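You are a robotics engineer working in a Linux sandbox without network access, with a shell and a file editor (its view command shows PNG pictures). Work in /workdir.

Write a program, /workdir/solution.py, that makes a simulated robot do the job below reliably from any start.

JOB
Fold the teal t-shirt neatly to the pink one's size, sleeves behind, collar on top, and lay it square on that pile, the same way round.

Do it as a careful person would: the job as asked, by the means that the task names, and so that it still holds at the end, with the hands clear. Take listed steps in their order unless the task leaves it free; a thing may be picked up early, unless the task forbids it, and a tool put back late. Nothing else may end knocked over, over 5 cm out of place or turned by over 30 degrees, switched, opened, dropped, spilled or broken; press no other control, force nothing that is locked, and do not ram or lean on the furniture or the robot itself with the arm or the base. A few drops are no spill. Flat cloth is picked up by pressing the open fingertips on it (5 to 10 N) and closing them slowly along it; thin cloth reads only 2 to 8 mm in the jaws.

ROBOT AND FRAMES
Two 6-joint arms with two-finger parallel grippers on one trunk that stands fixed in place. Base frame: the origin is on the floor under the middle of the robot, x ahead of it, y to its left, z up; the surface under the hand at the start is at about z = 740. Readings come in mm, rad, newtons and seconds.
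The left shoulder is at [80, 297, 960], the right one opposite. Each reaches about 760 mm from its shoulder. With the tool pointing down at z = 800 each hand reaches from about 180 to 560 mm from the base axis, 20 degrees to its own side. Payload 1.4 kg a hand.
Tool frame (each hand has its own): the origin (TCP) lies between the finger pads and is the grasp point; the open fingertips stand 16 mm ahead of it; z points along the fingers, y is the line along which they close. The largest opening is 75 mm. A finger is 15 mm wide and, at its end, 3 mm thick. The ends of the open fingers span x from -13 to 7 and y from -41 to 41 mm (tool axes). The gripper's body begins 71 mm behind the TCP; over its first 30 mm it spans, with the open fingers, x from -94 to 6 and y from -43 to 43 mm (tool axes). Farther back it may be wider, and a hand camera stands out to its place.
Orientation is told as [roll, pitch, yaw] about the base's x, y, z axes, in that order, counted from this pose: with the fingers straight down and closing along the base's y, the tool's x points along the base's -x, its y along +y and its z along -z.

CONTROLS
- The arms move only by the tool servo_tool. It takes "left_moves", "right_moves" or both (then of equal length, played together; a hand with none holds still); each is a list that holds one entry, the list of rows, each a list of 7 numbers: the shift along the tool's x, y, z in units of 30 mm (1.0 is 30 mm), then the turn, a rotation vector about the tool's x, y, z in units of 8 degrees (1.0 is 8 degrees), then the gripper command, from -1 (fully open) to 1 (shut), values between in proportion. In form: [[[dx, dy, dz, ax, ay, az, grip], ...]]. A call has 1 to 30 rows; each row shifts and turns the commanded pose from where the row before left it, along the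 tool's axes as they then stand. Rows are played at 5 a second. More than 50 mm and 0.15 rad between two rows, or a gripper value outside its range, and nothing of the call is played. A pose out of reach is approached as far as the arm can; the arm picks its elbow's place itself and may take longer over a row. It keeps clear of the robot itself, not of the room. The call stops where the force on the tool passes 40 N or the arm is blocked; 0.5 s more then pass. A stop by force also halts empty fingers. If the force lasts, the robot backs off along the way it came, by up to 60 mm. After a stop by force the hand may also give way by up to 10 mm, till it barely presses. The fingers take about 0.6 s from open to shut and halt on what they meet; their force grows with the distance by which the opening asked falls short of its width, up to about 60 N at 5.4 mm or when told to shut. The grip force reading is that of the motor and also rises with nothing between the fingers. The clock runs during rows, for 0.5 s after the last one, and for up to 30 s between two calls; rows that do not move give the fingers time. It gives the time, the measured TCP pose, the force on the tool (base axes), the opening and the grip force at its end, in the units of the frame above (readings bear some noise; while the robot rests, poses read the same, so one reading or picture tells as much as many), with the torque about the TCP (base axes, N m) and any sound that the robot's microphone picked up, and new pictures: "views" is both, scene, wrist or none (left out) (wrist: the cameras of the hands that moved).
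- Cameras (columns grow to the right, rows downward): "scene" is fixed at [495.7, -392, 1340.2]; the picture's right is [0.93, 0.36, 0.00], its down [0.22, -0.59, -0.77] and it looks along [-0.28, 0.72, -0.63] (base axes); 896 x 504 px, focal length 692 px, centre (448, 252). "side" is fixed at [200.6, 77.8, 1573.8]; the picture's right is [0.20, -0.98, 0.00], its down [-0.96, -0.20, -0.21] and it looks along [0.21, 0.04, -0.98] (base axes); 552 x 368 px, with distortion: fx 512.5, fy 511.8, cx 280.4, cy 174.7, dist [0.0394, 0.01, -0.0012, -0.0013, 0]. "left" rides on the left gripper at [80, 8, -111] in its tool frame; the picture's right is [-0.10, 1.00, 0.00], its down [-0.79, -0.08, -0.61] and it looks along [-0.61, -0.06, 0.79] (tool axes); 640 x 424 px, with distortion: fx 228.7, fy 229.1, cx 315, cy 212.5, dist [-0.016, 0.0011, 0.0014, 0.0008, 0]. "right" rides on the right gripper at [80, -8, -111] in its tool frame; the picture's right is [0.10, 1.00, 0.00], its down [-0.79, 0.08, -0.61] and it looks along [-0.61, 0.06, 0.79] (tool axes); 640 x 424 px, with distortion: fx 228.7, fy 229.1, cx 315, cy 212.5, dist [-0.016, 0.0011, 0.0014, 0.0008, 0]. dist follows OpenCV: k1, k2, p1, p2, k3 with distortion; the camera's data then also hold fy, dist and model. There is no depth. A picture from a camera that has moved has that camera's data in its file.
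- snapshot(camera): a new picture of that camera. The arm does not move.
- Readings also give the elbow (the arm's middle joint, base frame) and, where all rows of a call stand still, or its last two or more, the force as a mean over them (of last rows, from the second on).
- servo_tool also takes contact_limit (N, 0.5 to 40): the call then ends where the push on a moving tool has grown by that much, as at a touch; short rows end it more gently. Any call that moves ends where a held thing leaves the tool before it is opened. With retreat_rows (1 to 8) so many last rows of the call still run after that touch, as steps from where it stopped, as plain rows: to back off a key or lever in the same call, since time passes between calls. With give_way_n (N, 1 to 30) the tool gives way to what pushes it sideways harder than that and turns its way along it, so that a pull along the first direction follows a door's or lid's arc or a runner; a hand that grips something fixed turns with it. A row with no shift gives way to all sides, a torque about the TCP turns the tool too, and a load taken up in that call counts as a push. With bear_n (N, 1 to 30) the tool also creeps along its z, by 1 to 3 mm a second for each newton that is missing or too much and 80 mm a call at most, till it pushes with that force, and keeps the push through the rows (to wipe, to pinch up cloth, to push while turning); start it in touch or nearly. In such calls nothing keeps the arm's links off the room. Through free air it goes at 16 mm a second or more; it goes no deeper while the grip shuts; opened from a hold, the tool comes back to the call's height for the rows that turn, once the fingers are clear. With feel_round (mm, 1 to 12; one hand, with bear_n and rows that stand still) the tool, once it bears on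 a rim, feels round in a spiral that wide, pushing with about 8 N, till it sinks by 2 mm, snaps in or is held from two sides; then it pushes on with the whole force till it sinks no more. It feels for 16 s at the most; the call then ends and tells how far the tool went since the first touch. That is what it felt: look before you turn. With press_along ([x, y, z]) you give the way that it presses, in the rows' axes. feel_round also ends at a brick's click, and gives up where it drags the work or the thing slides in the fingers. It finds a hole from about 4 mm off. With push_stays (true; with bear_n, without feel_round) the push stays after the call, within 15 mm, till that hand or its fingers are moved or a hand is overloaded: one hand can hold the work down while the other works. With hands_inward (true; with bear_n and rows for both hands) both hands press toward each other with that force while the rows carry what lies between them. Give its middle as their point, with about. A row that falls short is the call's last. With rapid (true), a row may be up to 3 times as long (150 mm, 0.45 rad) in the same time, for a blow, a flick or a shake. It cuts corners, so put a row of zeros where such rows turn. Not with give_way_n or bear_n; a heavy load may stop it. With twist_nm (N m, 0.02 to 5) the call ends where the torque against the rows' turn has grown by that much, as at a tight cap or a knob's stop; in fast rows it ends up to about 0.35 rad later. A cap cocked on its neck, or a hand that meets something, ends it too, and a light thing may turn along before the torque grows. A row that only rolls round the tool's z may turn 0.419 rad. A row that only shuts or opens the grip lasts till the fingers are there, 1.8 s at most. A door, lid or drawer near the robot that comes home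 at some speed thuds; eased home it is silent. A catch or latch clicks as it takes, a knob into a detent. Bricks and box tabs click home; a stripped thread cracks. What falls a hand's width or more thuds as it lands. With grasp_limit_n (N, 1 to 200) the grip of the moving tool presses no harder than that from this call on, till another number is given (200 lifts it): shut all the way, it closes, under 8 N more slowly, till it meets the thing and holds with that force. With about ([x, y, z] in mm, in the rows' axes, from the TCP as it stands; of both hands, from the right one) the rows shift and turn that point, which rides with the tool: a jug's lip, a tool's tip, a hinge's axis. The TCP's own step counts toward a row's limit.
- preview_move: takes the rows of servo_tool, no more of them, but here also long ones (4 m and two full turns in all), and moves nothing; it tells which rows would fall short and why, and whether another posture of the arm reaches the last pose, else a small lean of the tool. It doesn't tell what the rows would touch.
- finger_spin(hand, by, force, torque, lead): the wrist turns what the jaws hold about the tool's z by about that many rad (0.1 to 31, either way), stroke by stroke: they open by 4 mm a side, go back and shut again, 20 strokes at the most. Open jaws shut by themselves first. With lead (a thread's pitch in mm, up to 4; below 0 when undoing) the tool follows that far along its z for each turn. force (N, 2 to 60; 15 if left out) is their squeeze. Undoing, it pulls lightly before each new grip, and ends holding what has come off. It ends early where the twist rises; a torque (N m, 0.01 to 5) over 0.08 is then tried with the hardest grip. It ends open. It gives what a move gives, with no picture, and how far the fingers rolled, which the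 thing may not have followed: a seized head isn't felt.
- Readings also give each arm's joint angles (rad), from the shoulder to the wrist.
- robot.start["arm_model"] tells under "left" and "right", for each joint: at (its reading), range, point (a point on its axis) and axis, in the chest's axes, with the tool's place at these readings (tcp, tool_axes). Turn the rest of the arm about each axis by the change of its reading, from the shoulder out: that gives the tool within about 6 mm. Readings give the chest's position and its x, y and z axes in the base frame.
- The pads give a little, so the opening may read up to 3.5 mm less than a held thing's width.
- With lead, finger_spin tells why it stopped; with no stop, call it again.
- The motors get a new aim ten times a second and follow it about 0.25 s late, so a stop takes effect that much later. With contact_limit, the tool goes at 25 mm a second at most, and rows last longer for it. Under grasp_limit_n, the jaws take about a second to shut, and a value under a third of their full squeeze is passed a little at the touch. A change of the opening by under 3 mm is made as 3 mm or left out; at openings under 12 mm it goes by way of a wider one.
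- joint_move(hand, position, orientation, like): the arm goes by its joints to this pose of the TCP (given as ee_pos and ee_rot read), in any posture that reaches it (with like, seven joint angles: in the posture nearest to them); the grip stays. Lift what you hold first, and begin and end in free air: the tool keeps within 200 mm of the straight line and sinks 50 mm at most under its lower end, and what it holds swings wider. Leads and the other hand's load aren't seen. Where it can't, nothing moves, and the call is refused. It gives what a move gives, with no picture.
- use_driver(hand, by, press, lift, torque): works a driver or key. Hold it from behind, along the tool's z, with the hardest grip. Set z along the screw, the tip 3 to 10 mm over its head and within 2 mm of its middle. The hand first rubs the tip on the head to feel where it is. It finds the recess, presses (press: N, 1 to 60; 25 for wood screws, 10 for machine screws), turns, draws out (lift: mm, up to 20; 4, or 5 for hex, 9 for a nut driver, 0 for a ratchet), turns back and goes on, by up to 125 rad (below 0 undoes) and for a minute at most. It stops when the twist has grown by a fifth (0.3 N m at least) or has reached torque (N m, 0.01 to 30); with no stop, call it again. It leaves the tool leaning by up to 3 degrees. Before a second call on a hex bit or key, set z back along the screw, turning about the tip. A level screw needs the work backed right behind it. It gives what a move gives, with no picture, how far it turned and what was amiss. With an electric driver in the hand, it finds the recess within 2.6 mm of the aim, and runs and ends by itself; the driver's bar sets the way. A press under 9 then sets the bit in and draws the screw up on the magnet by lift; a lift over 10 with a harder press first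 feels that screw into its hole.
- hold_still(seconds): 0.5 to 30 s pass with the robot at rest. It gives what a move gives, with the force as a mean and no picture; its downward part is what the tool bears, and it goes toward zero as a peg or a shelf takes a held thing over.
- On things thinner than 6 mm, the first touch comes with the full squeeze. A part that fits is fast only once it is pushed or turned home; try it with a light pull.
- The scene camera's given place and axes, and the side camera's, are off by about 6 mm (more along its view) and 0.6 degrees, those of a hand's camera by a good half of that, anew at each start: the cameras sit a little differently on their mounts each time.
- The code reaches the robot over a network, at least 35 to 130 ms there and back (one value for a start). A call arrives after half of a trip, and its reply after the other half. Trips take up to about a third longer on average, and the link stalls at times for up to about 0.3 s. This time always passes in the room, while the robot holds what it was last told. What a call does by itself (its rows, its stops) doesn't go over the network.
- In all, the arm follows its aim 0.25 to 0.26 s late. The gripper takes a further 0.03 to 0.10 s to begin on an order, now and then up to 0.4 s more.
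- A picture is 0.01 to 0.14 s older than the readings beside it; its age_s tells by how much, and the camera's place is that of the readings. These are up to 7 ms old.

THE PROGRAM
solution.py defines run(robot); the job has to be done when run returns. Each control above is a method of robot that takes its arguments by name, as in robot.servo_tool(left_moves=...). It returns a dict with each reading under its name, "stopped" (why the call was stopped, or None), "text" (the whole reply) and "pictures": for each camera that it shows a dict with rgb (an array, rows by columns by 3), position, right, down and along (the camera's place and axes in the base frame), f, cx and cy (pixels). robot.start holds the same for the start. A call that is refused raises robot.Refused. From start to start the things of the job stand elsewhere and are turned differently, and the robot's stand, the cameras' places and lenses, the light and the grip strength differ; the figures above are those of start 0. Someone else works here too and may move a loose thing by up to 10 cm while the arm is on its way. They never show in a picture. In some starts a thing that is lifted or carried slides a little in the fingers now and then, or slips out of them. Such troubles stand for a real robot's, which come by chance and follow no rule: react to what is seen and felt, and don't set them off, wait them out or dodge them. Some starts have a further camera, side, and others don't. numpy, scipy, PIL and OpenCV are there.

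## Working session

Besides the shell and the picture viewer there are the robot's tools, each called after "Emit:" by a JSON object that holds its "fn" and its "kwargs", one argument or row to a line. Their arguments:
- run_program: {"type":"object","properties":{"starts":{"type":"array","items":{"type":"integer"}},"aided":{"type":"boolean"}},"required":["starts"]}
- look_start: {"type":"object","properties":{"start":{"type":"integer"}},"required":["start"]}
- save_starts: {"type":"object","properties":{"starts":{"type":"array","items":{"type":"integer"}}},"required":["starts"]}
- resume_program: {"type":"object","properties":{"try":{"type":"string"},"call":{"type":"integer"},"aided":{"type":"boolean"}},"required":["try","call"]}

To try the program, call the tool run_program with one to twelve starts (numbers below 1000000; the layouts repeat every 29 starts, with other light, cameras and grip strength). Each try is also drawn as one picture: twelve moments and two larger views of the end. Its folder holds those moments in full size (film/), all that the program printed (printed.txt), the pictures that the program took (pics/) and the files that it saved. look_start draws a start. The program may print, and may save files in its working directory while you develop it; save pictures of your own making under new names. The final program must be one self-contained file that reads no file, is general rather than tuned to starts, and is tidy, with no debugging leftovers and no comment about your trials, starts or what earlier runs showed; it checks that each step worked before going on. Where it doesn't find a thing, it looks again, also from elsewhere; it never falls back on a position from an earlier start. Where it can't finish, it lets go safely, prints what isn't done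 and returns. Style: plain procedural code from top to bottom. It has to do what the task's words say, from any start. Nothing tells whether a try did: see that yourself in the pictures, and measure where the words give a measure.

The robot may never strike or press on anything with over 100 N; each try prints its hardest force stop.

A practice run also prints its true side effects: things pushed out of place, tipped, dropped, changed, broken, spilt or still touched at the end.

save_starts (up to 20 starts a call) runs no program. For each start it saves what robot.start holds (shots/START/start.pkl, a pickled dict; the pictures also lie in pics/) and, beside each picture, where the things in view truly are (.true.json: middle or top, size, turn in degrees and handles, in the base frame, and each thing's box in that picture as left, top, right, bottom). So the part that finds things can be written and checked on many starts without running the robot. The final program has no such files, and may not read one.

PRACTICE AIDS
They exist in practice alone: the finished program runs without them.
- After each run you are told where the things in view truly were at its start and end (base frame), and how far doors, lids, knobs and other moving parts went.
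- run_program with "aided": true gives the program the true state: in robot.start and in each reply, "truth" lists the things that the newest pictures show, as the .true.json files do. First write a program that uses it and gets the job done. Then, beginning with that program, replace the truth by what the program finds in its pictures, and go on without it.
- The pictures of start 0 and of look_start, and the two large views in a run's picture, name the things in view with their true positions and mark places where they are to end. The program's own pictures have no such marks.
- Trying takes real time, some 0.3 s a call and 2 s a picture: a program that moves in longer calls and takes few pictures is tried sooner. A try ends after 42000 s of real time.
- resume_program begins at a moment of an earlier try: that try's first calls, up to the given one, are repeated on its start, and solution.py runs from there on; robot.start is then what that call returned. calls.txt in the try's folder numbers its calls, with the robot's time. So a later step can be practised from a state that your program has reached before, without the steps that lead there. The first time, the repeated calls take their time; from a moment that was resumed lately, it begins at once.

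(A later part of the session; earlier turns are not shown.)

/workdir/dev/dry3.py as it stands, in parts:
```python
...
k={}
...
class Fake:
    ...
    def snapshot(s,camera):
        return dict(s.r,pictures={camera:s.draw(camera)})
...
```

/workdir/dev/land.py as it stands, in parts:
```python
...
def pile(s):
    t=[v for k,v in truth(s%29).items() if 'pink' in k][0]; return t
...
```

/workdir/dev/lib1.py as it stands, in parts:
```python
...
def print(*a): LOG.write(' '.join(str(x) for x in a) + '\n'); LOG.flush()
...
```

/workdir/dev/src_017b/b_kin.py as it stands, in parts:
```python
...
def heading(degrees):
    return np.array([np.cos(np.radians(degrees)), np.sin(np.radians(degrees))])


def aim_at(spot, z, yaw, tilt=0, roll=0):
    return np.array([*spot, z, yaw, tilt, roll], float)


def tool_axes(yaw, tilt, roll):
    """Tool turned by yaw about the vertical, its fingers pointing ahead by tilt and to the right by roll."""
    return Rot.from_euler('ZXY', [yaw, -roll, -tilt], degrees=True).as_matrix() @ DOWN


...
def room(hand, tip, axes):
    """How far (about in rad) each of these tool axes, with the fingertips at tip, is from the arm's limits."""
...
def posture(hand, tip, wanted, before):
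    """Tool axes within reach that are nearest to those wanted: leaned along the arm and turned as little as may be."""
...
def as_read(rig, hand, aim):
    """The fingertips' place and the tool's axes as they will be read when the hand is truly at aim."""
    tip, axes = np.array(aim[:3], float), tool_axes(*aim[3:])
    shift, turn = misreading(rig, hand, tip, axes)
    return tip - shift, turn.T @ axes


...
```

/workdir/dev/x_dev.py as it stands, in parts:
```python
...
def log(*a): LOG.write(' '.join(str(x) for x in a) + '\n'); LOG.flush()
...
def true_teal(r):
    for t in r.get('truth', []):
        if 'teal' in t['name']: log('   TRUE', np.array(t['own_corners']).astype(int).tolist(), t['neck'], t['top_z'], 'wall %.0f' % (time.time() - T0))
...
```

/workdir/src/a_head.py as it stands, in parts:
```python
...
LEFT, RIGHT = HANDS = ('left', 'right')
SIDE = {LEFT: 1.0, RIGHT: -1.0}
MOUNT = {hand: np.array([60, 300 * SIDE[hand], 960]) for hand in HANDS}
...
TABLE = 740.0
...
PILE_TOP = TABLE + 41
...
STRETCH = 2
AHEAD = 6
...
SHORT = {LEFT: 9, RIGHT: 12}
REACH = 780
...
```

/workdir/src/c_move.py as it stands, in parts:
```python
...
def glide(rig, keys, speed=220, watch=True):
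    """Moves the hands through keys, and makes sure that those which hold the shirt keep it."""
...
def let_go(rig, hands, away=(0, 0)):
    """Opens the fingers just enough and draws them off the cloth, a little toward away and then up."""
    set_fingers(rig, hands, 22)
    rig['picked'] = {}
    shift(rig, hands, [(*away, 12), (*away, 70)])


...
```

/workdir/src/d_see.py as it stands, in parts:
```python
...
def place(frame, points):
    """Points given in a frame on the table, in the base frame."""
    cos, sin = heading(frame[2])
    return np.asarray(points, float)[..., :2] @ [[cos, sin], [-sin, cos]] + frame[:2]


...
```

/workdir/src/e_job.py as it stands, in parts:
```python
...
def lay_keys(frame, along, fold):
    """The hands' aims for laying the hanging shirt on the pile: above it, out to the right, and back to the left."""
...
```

```bash
cd /workdir; cat dev/dry3.py | head -80
```

```text
"""Dry run with drawn pictures: code paths, row limits, reach, rough clearance."""
import sys, os, pickle, json, traceback, numpy as np, cv2
from scipy.spatial.transform import Rotation as Rot
os.environ['DRY']=sys.argv[1]
ns={}; exec(open('/workdir/solution.py').read(), ns)
k={}
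for f in ('base','kin','clear'): exec(open(f'/workdir/dev/{f}.py').read(),k)
place,SHIRT=ns['place'],ns['SHIRT']
def col(t,g): return tuple(float(x) for x in ((g+6)*np.exp([t[0],0,t[1]])-6))
def rect(a,b): return np.array([(-a,-b),(a,-b),(a,b),(-a,b)],float)
PRINT=[np.array([(268,-38),(268,54),(360,0)],float),np.array([(346+14*np.cos(a),-42+14*np.sin(a)) for a in np.arange(0,6.3,.3)])]
class Fake:
    class Refused(Exception): pass
    def __init__(s,n):
        s.start=pickle.load(open(f'/workdir/shots/{n}/start.pkl','rb')); T={t['name']:t for t in json.load(open(f'/workdir/shots/{n}/pics/000_scene.true.json'))['things']+json.load(open(f'/workdir/shots/{n}/pics/000_right.true.json'))['things']}
        t=T['teal t-shirt']; oc=np.array(t['own_corners'])[:,:2]; o=(oc[0]+oc[1])/2; u=np.array(t['neck'][:2])-o
        s.chest=np.r_[o,np.degrees(np.arctan2(u[1],u[0]))]; s.teal=(place(s.chest,SHIRT),742); p=T['folded pink t-shirt']; s.pile=np.r_[p['centre'][:2],(p['yaw']+90+90)%180-90]
        s.wall=s.teal[0][:,1].max()+10; s.r=dict(s.start); s.r['text']=''; s.mount={}; s.worst={}
        for h in ('left','right'):
            c=s.start['pictures'][h]; p,R=k['pose'](s.start,h); s.mount[h]=(R.T@(np.array(c['position'])-p),np.array([c['right'],c['down'],c['along']])@R)
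        s.start['pictures']={c:s.draw(c) for c in s.start['pictures']}
    def draw(s,camera):
        c=dict(s.start['pictures'][camera]); c['dist']=[0]*5
        if camera in s.mount:
            p,R=k['pose'](s.r,camera); c['position']=p+R@s.mount[camera][0]; c['right'],c['down'],c['along']=s.mount[camera][1]@R.T
        A=np.array([c['right'],c['down'],c['along']]); H,W=c['rgb'].shape[:2]; im=np.zeros((H,W,3),np.uint8); im[:]=col((.18,-.3),140)
        yy,xx=np.mgrid[:H,:W]; rays=np.dstack([(xx-c['cx'])/c['f'],(yy-c['cy'])/c.get('fy',c['f']),np.ones((H,W))])@A
        for (poly,z),t in sorted((((place(s.pile,rect(122,107.5)),771),(.25,.06)),(s.teal,(-.57,-.02)),*[((place(s.chest,q),s.teal[1]+1),(0,0)) for q in PRINT]),key=lambda a:a[0][1]):
            P=np.array(c['position'])+rays*((z-c['position'][2])/np.minimum(rays[...,2:],-1e-3)); m=np.zeros((1600,2000),np.uint8); cv2.fillPoly(m,[((poly+[0,1000])[:,::-1]).round().astype(np.int32)],1)
            im[m[np.clip(P[...,0].round(),0,1599).astype(int),np.clip(P[...,1].round()+1000,0,1999).astype(int)]>0]=col(t,130)
        c['rgb']=im; return c
    def snapshot(s,camera):
        return dict(s.r,pictures={camera:s.draw(camera)})
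    def preview_move(s,**kw): return dict(text='')
    def hold_still(s,**kw): return s.r
    def servo_tool(s,**kw):
        r=dict(s.r); st=ns['stage'](); P={}; json.dumps(kw); n=len((kw.get('left_moves') or kw.get('right_moves'))[0]); assert 0<n<=30
        for h in('left','right'):
            p,R=k['pose'](r,h); P[h]=[(p,R)]*n
            if h+'_moves' not in kw: continue
            rows=np.array(kw[h+'_moves'][0]); assert len(rows)==n; P[h]=[]
            for row in rows:
                assert np.linalg.norm(row[:3])*30<=50 and np.linalg.norm(row[3:6])*np.radians(8)<=0.15, (st,row)
                p=p+R@row[:3]*30; R=R@Rot.from_rotvec(row[3:6]*np.radians(8)).as_matrix(); P[h].append((p,R))
            if 'bear_n' in kw: p[2]=742-16*R[2,2]
            r[h+'_ee_pos']=p.tolist(); r[h+'_ee_rot']=Rot.from_matrix(R@k['R0']).as_euler('xyz').tolist(); r[h+'_grip_width']=max(5,(1-row[6])*37.5)
        hands=[h for h in P if h+'_moves' in kw]
        g=[k['arm_gap'](a,b) for a,b in zip(P['left'],P['right'])]; m={h[0]:round(float(min(k['margin'](h,*x) for x in P[h])),2) for h in hands}; b={h[0]:round(min(k['body_gap'](h,*x) for x in P[h])) for h in hands}
        w=max(k['wall_y']('left',*x) for x in P['left']); lean={h[0]:round(np.degrees(np.arccos(np.clip(-P[h][-1][1][2,2],-1,1)))) for h in hands}
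        bad=min(g)<25 or min(m.values())<-0.01 or min(b.values())<0 or w>s.wall
        if bad or len(sys.argv)>2: print(sys.argv[1],'%-28s rows %d gap %.0f@%d'%(st,n,min(g),np.argmin(g)),'margin',m,'body',b,'wall %.0f'%w,'lean',lean,'<<<' if bad else '')
        fr=sys._getframe()
        loc={}
        while fr: loc.setdefault(fr.f_code.co_name,fr.f_locals); fr=fr.f_back
        if st.startswith('halve'): s.chest=ns['moved'](loc['halve']['crease'],-253,0); s.teal=(place(loc['halve']['crease'],np.array([(0,182)]+[(u-253,v) for u,v in SHIRT if u>253]+[(0,-182)])),744)
        if st=='take_side' and hands==['left']: s.teal=(s.teal[0]+[-8,20],744)
        if st.startswith('lay_on_pile/let_go'): s.chest=ns['moved'](s.pile,-122-253,0); s.teal=(place(s.pile,rect(122,107)),792)
        r['clock']+=n*0.2+0.6; r['pictures']={}; s.r=r; return r
f=Fake(int(sys.argv[1])%29); ns['run'](f); print(sys.argv[1],'time %.0f'%f.r['clock'])
```

```bash
cd /workdir; cat > dev/x_multi.py <<'E'

# ---- repeated lays (dev only)
def keys_for(frame, along, fold, S=66, az=None, way=None, up=0, lead=0, speed=110):
    def far_turn(v):
        x, y = place(frame, (along[LEFT], v)) - MOUNT[LEFT][:2]
        if az is not None: return (-8, frame[2] + az + 8, 90)
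        inward = min(np.degrees(np.arccos(min(1 - (REACH - np.hypot(x, y)) / 300, 1))), 30)
        return (-inward / 2, np.degrees(np.arctan2(y, x)) + 90 - inward / 2, 90)
    def ok(v):
        if az is None: return np.linalg.norm(place(frame, (along[LEFT], v)) - MOUNT[LEFT][:2]) <= REACH
        tip, axes = as_read(RIG[0], LEFT, aim_at(place(frame, (along[LEFT], v)), PILE_TOP + 200, *far_turn(v)))
        return room(LEFT, tip, axes[None])[0] > 0.03
    while not ok(-S): S -= 2
    T = dict(high={LEFT: (-8, 0, 82), RIGHT: (frame[2] + 25, 52, -15)}, far={LEFT: far_turn(-S), RIGHT: (frame[2] + 25, 48, -15)},
             mid={LEFT: (frame[2] - 8, 0, 80), RIGHT: (frame[2] + 25, 38, -18)},
             back={LEFT: (frame[2] - 8, 0, 62), RIGHT: (frame[2] + 25, 22, -20)}, low={LEFT: (frame[2] - 8, -5, 40), RIGHT: (frame[2] + 25, 12, -10)})
    log('    S', S, 'az %.0f' % (sum(far_turn(-S)[:2]) - frame[2]))
    keys = [{h: aim_at(place(frame, (along[h] + (k[3] if len(k) > 3 else 0), k[0])), PILE_TOP + k[1] + (up if h == LEFT and k[2] in ('high', 'far') else 0) * 1 - (up if h == RIGHT and k[2] in ('high', 'far') else 0), *T[k[2]][h]) for h in HANDS} for k in way(S)]
    end = [{h: aim_at(place(frame, (along[h], fold - SHORT[h] - dv)), PILE_TOP + z, *T['low'][h]) for h in HANDS} for dv, z in ((15, 35), (0, 18))]
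    return keys + end, max(i for i, k in enumerate(way(S)) if k[2] == 'far') + 1, T, speed
H0 = [(93, 400, 'high'), (93, 388, 'high'), (85, 365, 'high')]
def slant(S, chord=258): return np.sqrt(chord ** 2 - (S - 25) ** 2)
BIG = lambda S: H0 + [(-20, 287, 'high'), (-S, slant(S), 'far'), (-S, 200, 'far'), (18, 93, 'back')]
WAYS = dict(
    A=dict(way=lambda S: H0 + [(-25, 292, 'high'), (-S, 299 - S, 'far'), (-S, 196, 'far'), (18, 93, 'back')]),
    B=dict(S=125, way=BIG),
    C=dict(S=125, way=lambda S: H0 + [(-20, 287, 'high'), (-S, slant(S), 'far'), (-S, 215, 'far'), (-45, 190, 'mid'), (20, 140, 'back'), (62, 80, 'back')]),
    D=dict(S=125, way=lambda S: [(150, 400, 'high'), (150, 370, 'high'), (60, slant(S, 250) + 15, 'high'), (10, slant(S, 250), 'high'), (-S, slant(S, 250), 'far'), (-S, 200, 'far'), (18, 93, 'back')]),
    E=dict(S=80, az=-12, way=lambda S: [(113, 400, 'high'), (113, 388, 'high'), (105, 365, 'high'), (5, 280, 'high'), (-S, slant(S + 25), 'far'), (-S, 196, 'far'), (18, 93, 'back')]),
    F=dict(S=125, way=lambda S: [k + (10,) for k in H0] + [(-20, 287, 'high', 10), (-S, slant(S), 'far', -8), (-S, 200, 'far', -15), (18, 93, 'back', -8)]),
    G=dict(S=125, way=BIG, speed=230),
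    H=dict(S=125, way=lambda S: H0 + [(-20, 287, 'high'), (-S, slant(S), 'far'), (-S, 165, 'far'), (0, 85, 'back')]),
    L=dict(S=125, way=BIG, up=8),
    M=dict(S=125, way=BIG, up=-8))
ORDER = 'BACDEFGHLM'
def lay_on_pile(rig, spans, pile, fold):
    frame = pile['frame']
    along = {h: -pile['length'] / 2 + AHEAD + spans[h] - SIDE[h] * STRETCH / 2 for h in HANDS}
    start, end = dict(rig['aim']), lay_keys(frame, along, fold)[0]
    def between(way, turned, z):
        return {h: np.r_[start[h][:2] + way * (end[h] - start[h])[:2], z, start[h][3:] + turned * (end[h] - start[h])[3:]] for h in HANDS}
    glide(rig, [between(0.05, 0.3, TABLE + 170), between(0.2, 0.8, TABLE + 350), between(0.45, 0.8, PILE_TOP + 400)], 125)
    def shoot(name):
        for cam in rig['cast']:
            if cam != RIGHT and not os.environ.get('DRY'):
                r = rig['robot'].snapshot(camera=cam); p = r['pictures'][cam]
                cv2.imwrite('m_%s_%s.png' % (name, cam), p['rgb'][..., ::-1]); pickle.dump({k: v for k, v in p.items() if k != 'rgb'}, open('m_%s_%s.pkl' % (name, cam), 'wb'))
                if cam == LEFT: true_teal(r)
    for i, name in enumerate(ORDER):
        log('  LAY', name)
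        keys, cut, T, speed = keys_for(frame, along, fold, **WAYS[name])
        glide(rig, keys[:1], 160); shoot('%d%s_hang' % (i, name))
        glide(rig, keys[1:cut], speed, watch=False); shoot('%d%s_swing' % (i, name))
        glide(rig, keys[cut:], speed, watch=False); shoot('%d%s_end' % (i, name))
        if i < len(ORDER) - 1:
            glide(rig, [{h: aim_at(place(frame, (along[h], v)), PILE_TOP + z, *T[t][h]) for h in HANDS} for v, z, t in ((70, 90, 'back'), (20, 230, 'high'), (70, 400, 'high'))], 200)
    let_go(rig, HANDS, 22 * heading(frame[2] + 90))
SHOW = ()
E
cat > dev/var.py <<'E'
O='BACDEFGHLM'
VAR = {s: dict(ORDER=O[i%10:]+O[:i%10]) for i,s in enumerate((18,21,24,27,28,34,35,38,44,48,9,26))}
E
echo 'cd /workdir; cat src/a_head.py src/b_kin.py src/c_move.py src/d_see.py src/e_job.py dev/x_dev.py dev/x_multi.py dev/var.py > solution.py' > dev/mkm.sh; cp solution.py dev/solution_018.py; bash dev/mkm.sh; mkdir -p /tmp/dry/a /tmp/dry/b; (cd /tmp/dry/a; python3 /workdir/dev/dry3.py 21 | grep -v 'wall 4[0-9][0-9] lean.*<<<$' | cut -c1-170 | tail -20; grep -E 'LAY|  S ' log.txt | tr '\n' ' ') & (cd /tmp/dry/b; python3 /workdir/dev/dry3.py 48 | cut -c1-170| tail -20; grep -E 'LAY|  S ' log.txt | tr '\n' ' '); wait
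```

```text
21 calibrate/learn_errors       rows 16 gap 418@9 margin {'l': 0.03} body {'l': 99} wall 387 lean {'l': 0} <<<
21 calibrate/learn_errors       rows 9 gap 329@8 margin {'r': 0.04} body {'r': 99} wall 387 lean {'r': 4} <<<
21 calibrate/learn_errors       rows 5 gap 342@0 margin {'r': 0.07} body {'r': 99} wall 387 lean {'r': 17} <<<
21 calibrate/learn_errors       rows 13 gap 125@12 margin {'r': 0.22} body {'r': 99} wall 387 lean {'r': 74} <<<
21 calibrate/learn_errors       rows 21 gap 101@18 margin {'r': 0.18} body {'r': 67} wall 387 lean {'r': 71} <<<
21 calibrate/learn_errors       rows 12 gap 108@0 margin {'r': 0.14} body {'r': 72} wall 387 lean {'r': 10} <<<
21 calibrate/learn_errors       rows 18 gap 185@0 margin {'r': 0.04} body {'r': 94} wall 387 lean {'r': 0} <<<
21 spot_pile/overview           rows 9 gap 330@8 margin {'r': 0.04} body {'r': 99} wall 387 lean {'r': 4} <<<
21 find_pile                    rows 3 gap 341@0 margin {'r': 0.04} body {'r': 99} wall 387 lean {'r': 5} <<<
21 lay_on_pile                  rows 15 gap 11@12 margin {'l': 0.08, 'r': 0.16} body {'l': 58, 'r': 99} wall 212 lean {'l': 91, 'r': 50} <<<
21 lay_on_pile                  rows 18 gap 15@14 margin {'l': 0.13, 'r': 0.21} body {'l': 58, 'r': 99} wall 254 lean {'l': 88, 'r': 50} <<<
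21 lay_on_pile                  rows 16 gap 5@12 margin {'l': 0.06, 'r': 0.14} body {'l': 53, 'r': 99} wall 211 lean {'l': 90, 'r': 50} <<<
21 lay_on_pile                  rows 10 gap 10@7 margin {'l': 0.08, 'r': 0.14} body {'l': 58, 'r': 99} wall 208 lean {'l': 91, 'r': 50} <<<
21 lay_on_pile                  rows 17 gap 11@11 margin {'l': 0.08, 'r': 0.15} body {'l': 58, 'r': 99} wall 212 lean {'l': 91, 'r': 50} <<<
21 lay_on_pile                  rows 15 gap 7@11 margin {'l': 0.07, 'r': 0.17} body {'l': 58, 'r': 99} wall 213 lean {'l': 91, 'r': 50} <<<
21 lay_on_pile                  rows 15 gap 7@11 margin {'l': 0.08, 'r': 0.09} body {'l': 58, 'r': 99} wall 211 lean {'l': 88, 'r': 50} <<<
21 lay_on_pile                  rows 15 gap 8@11 margin {'l': 0.08, 'r': 0.14} body {'l': 58, 'r': 99} wall 212 lean {'l': 91, 'r': 50} <<<
Its far, left, near and right edges lie -1, -3, -1 and 0 mm beyond those of the pink shirt; its collar is -1 mm off the middle.
Done: the teal t-shirt lies folded on the pile.
21 time 234
  LAY A     S 66 az -12   LAY C     S 79 az 0   LAY D     S 79 az 0   LAY E     S 54 az -12   LAY F     S 79 az 0   LAY G     S 79 az 0   LAY H     S 79 az 0   LAY L     S 79 az 0   LAY M     S 79 az 0   LAY B     S 79 az 0 48 calibrate/learn_errors       rows 8 gap 242@0 margin {'l': 0.11} body {'l': 40} wall 387 lean {'l': 64} <<<
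48 calibrate/learn_errors       rows 22 gap 443@15 margin {'l': 0.37} body {'l': 99} wall 393 lean {'l': 75} <<<
48 calibrate/learn_errors       rows 13 gap 477@0 margin {'l': 0.13} body {'l': 99} wall 401 lean {'l': 5} <<<
48 calibrate/learn_errors       rows 16 gap 418@9 margin {'l': 0.03} body {'l': 99} wall 387 lean {'l': 0} <<<
48 calibrate/learn_errors       rows 9 gap 329@8 margin {'r': 0.04} body {'r': 99} wall 387 lean {'r': 4} <<<
48 calibrate/learn_errors       rows 5 gap 343@0 margin {'r': 0.07} body {'r': 99} wall 387 lean {'r': 17} <<<
48 calibrate/learn_errors       rows 13 gap 125@12 margin {'r': 0.22} body {'r': 99} wall 387 lean {'r': 74} <<<
48 calibrate/learn_errors       rows 21 gap 100@18 margin {'r': 0.18} body {'r': 68} wall 387 lean {'r': 71} <<<
48 calibrate/learn_errors       rows 12 gap 107@0 margin {'r': 0.13} body {'r': 73} wall 387 lean {'r': 10} <<<
48 calibrate/learn_errors       rows 18 gap 185@0 margin {'r': 0.03} body {'r': 94} wall 387 lean {'r': 0} <<<
48 spot_pile/overview           rows 9 gap 330@8 margin {'r': 0.03} body {'r': 99} wall 387 lean {'r': 4} <<<
48 find_pile                    rows 3 gap 299@2 margin {'r': 0.05} body {'r': 99} wall 387 lean {'r': 5} <<<
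Its far, left, near and right edges lie -1, -2, -1 and 0 mm beyond those of the pink shirt; its collar is -1 mm off the middle.
Done: the teal t-shirt lies folded on the pile.
48 time 235
  LAY M     S 125 az -8   LAY B     S 125 az -8   LAY A     S 66 az -6   LAY C     S 125 az -8   LAY D     S 125 az -8   LAY E     S 80 az -12   LAY F     S 125 az -8   LAY G     S 125 az -8   LAY H     S 125 az -8   LAY L     S 125 az -8 
```

```bash
cd /workdir; cat dev/clear.py | head -50; sed -i "s/or w>s.wall$/or w>max(s.wall,405)/" dev/dry3.py
```

```text
# rough clearance model fitted to preview_move replies (dev only)
def _frames(h,p,R):
    q=ik(h,p,R)
    if q is None: return None,None
    e=np.array([np.cos(q[0]),np.sin(q[0]),0]); up=np.array([0,0,1.]); d=lambda a: e*np.sin(a)+up*np.cos(a)
    S=np.array([60,300*SIDE[h],960.])+20*e; E=S+264*d(q[1]); W=E+252.3*d(q[1]+q[2]-0.24); pitch=q[1]+q[2]+q[3]
    V=W+74*d(pitch); b=d(pitch-np.pi/2); E2=E+60*d(q[1]+q[2]-np.pi/2)
    lin=lambda a,b,n:[a+(b-a)*t for t in np.linspace(0,1,n)]
    T=lambda x,y,z:p+R@np.array([x,y*SIDE[h],z])
    g=[lin(S,E,6),lin(E2,W,7),lin(W,V,3),[V+b*40],[V+b*65],lin(T(-44,0,-166),T(-44,0,-110),3),
       [T(-75,20,-85),T(-75,-20,-85)],[T(-10,25,-85),T(-10,-25,-85)],[T(80,8,-111)],[T(20,8,-115),T(50,8,-113)],[T(0,0,0),T(-10,0,-30)],[T(-40,0,-60)]]
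    return np.array([x for a in g for x in a]),np.array([i for i,a in enumerate(g) for x in a])
_RA=np.array([48.9,52.1,36,35,34.1,32,18,20.5,10,15.8,8,14.8]); _RP=np.array([45,40,40,35,30,40,30.7,22.4,6,6.9,30,22.4])
def arm_gap(l,r):
    a,G=_frames('left',*l); b,_=_frames('right',*r)
    if a is None or b is None: return -99
    return (np.linalg.norm(a[:,None]-b[None],axis=2)-_RA[G][:,None]-_RA[G][None]).min()
def body_gap(h,p,R):
    P,G=_frames(h,p,R)
    if P is None: return -99
    d=np.stack([P[:,0]-181.4,P[:,2]-865],-1); box=np.linalg.norm(np.maximum(d,0),axis=-1)+np.minimum(d.max(-1),0)-_RP[G]
    mount=np.where(P[:,2]<1000,np.hypot(P[:,0]-60,np.abs(P[:,1])-300)-70-_RP[G],99)
    return min(box[G>1].min(),mount[G>1].min())
def wall_y(h,p,R):
    P,G=_frames(h,p,R)
    return 999 if P is None else (P[:,1]+np.maximum(_RA,22)[G])[G>0].max()
```

```bash
cd /workdir; cat > /tmp/g.py <<'E'
import numpy as np
ns={}; exec(''.join(open(f'/workdir/src/{f}.py').read() for f in ('a_head','b_kin','c_move','d_see','e_job')),ns); globals().update(ns)
k={}
for f in ('base','kin','clear'): exec(open(f'/workdir/dev/{f}.py').read(),k)
def P(h,aim):
    R=tool_axes(*aim[3:]); R=posture(h,aim[:3],R,R); return aim[:3]-16*R[:,2],R
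for f,S,az in (((396,-340,12),79,0),((360,-336,14),88,0),((405,-330,8),95,2),((391,-349,1),95,8),((334,-323,0),125,6)):
    f=np.array(f,float); o=[]
    for T in ((25,48,-15),(25,48,0),(15,48,-15),(35,48,-15),(25,35,-15),(25,60,-15),(25,48,-30),(10,48,-30)):
        l=P(LEFT,aim_at(place(f,(-105,-S)),PILE_TOP+230,0,f[2]+az,90)); r=P(RIGHT,aim_at(place(f,(84,-S)),PILE_TOP+230,f[2]+T[0],*T[1:]))
        a,G=k['_frames']('left',*l); b,_=k['_frames']('right',*r); D=np.linalg.norm(a[:,None]-b[None],axis=2)-k['_RA'][G][:,None]-k['_RA'][G][None]; i,j=np.unravel_index(D.argmin(),D.shape)
        o.append('%s %.0f(%d,%d)'%(T,D.min(),G[i],G[j]))
    print(f,*o)
E
python3 /tmp/g.py
```

```text
[ 396. -340.   12.] (25, 48, -15) 24(8,0) (25, 48, 0) 45(8,0) (15, 48, -15) 39(8,0) (35, 48, -15) 13(8,0) (25, 35, -15) 12(8,0) (25, 60, -15) 39(8,0) (25, 48, -30) 10(8,0) (10, 48, -30) 29(8,0)
[ 360. -336.   14.] (25, 48, -15) 16(8,0) (25, 48, 0) 29(8,0) (15, 48, -15) 25(8,0) (35, 48, -15) 12(8,0) (25, 35, -15) 8(8,0) (25, 60, -15) 24(8,0) (25, 48, -30) 8(8,0) (10, 48, -30) 19(8,0)
[ 405. -330.    8.] (25, 48, -15) 30(8,0) (25, 48, 0) 51(8,0) (15, 48, -15) 45(8,0) (35, 48, -15) 20(8,0) (25, 35, -15) 16(8,0) (25, 60, -15) 46(8,0) (25, 48, -30) 13(8,0) (10, 48, -30) 36(8,0)
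[ 391. -349.    1.] (25, 48, -15) 23(8,0) (25, 48, 0) 33(8,0) (15, 48, -15) 30(8,0) (35, 48, -15) 8(8,0) (25, 35, -15) 4(8,0) (25, 60, -15) 31(8,0) (25, 48, -30) 2(8,0) (10, 48, -30) 26(8,0)
[ 334. -323.    0.] (25, 48, -15) -8(8,0) (25, 48, 0) 1(8,0) (15, 48, -15) -2(8,0) (35, 48, -15) -14(8,0) (25, 35, -15) -16(8,0) (25, 60, -15) -2(8,0) (25, 48, -30) -16(8,0) (10, 48, -30) -6(8,0)
```

```bash
cd /workdir; sed -i "s/far={LEFT: far_turn(-S), RIGHT: (frame\[2\] + 25, 48, -15)}/far={LEFT: far_turn(-S), RIGHT: (frame[2] + 18, 56, -4)}/; s/S=125/S=115/g" dev/x_multi.py; bash dev/mkm.sh; run(){ cd /tmp/dry/$1; shift; for s in "$@"; do python3 /workdir/dev/dry3.py $s | grep '<<<\|Not\|Error' | cut -c1-120 | sort -t' ' -k20 | head -3; echo $s $(grep -E '  S ' log.txt | sort -u | tr -s ' \n' ' '); done; }; (run a 18 21 24 27 28 34) & (run b 35 38 44 9 26); wait
```

```text
35 S 115 az -6 S 66 az -4 S 80 az -12
18 S 115 az -16 S 66 az -16 S 80 az -12
38 S 115 az -2 S 66 az -0 S 80 az -12
21 S 54 az -12 S 66 az -12 S 79 az 0
24 S 115 az -13 S 66 az -11 S 80 az -12
44 S 115 az -8 S 66 az -7 S 80 az -12
9 S 115 az -2 S 66 az -0 S 80 az -12
27 S 115 az 15 S 42 az -12 S 66 az -8
26 lay_on_pile                  rows 11 gap 24@7 margin {'l': 0.04, 'r': 0.23} body {'l': 39, 'r': 99} wall 217 lean {'l
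26 lay_on_pile                  rows 13 gap 18@2 margin {'l': 0.22, 'r': 0.48} body {'l': 18, 'r': 99} wall 107 lean {'l
26 lay_on_pile                  rows 15 gap 23@11 margin {'l': 0.03, 'r': 0.18} body {'l': 40, 'r': 99} wall 221 lean {'
26 S 66 az -21 S 74 az -12 S 89 az -3
28 S 115 az -5 S 66 az -4 S 74 az -12
34 lay_on_pile                  rows 16 gap 24@13 margin {'l': 0.08, 'r': 0.46} body {'l': 20, 'r': 99} wall 256 lean {'
34 S 115 az -8 S 66 az -7 S 80 az -12
```

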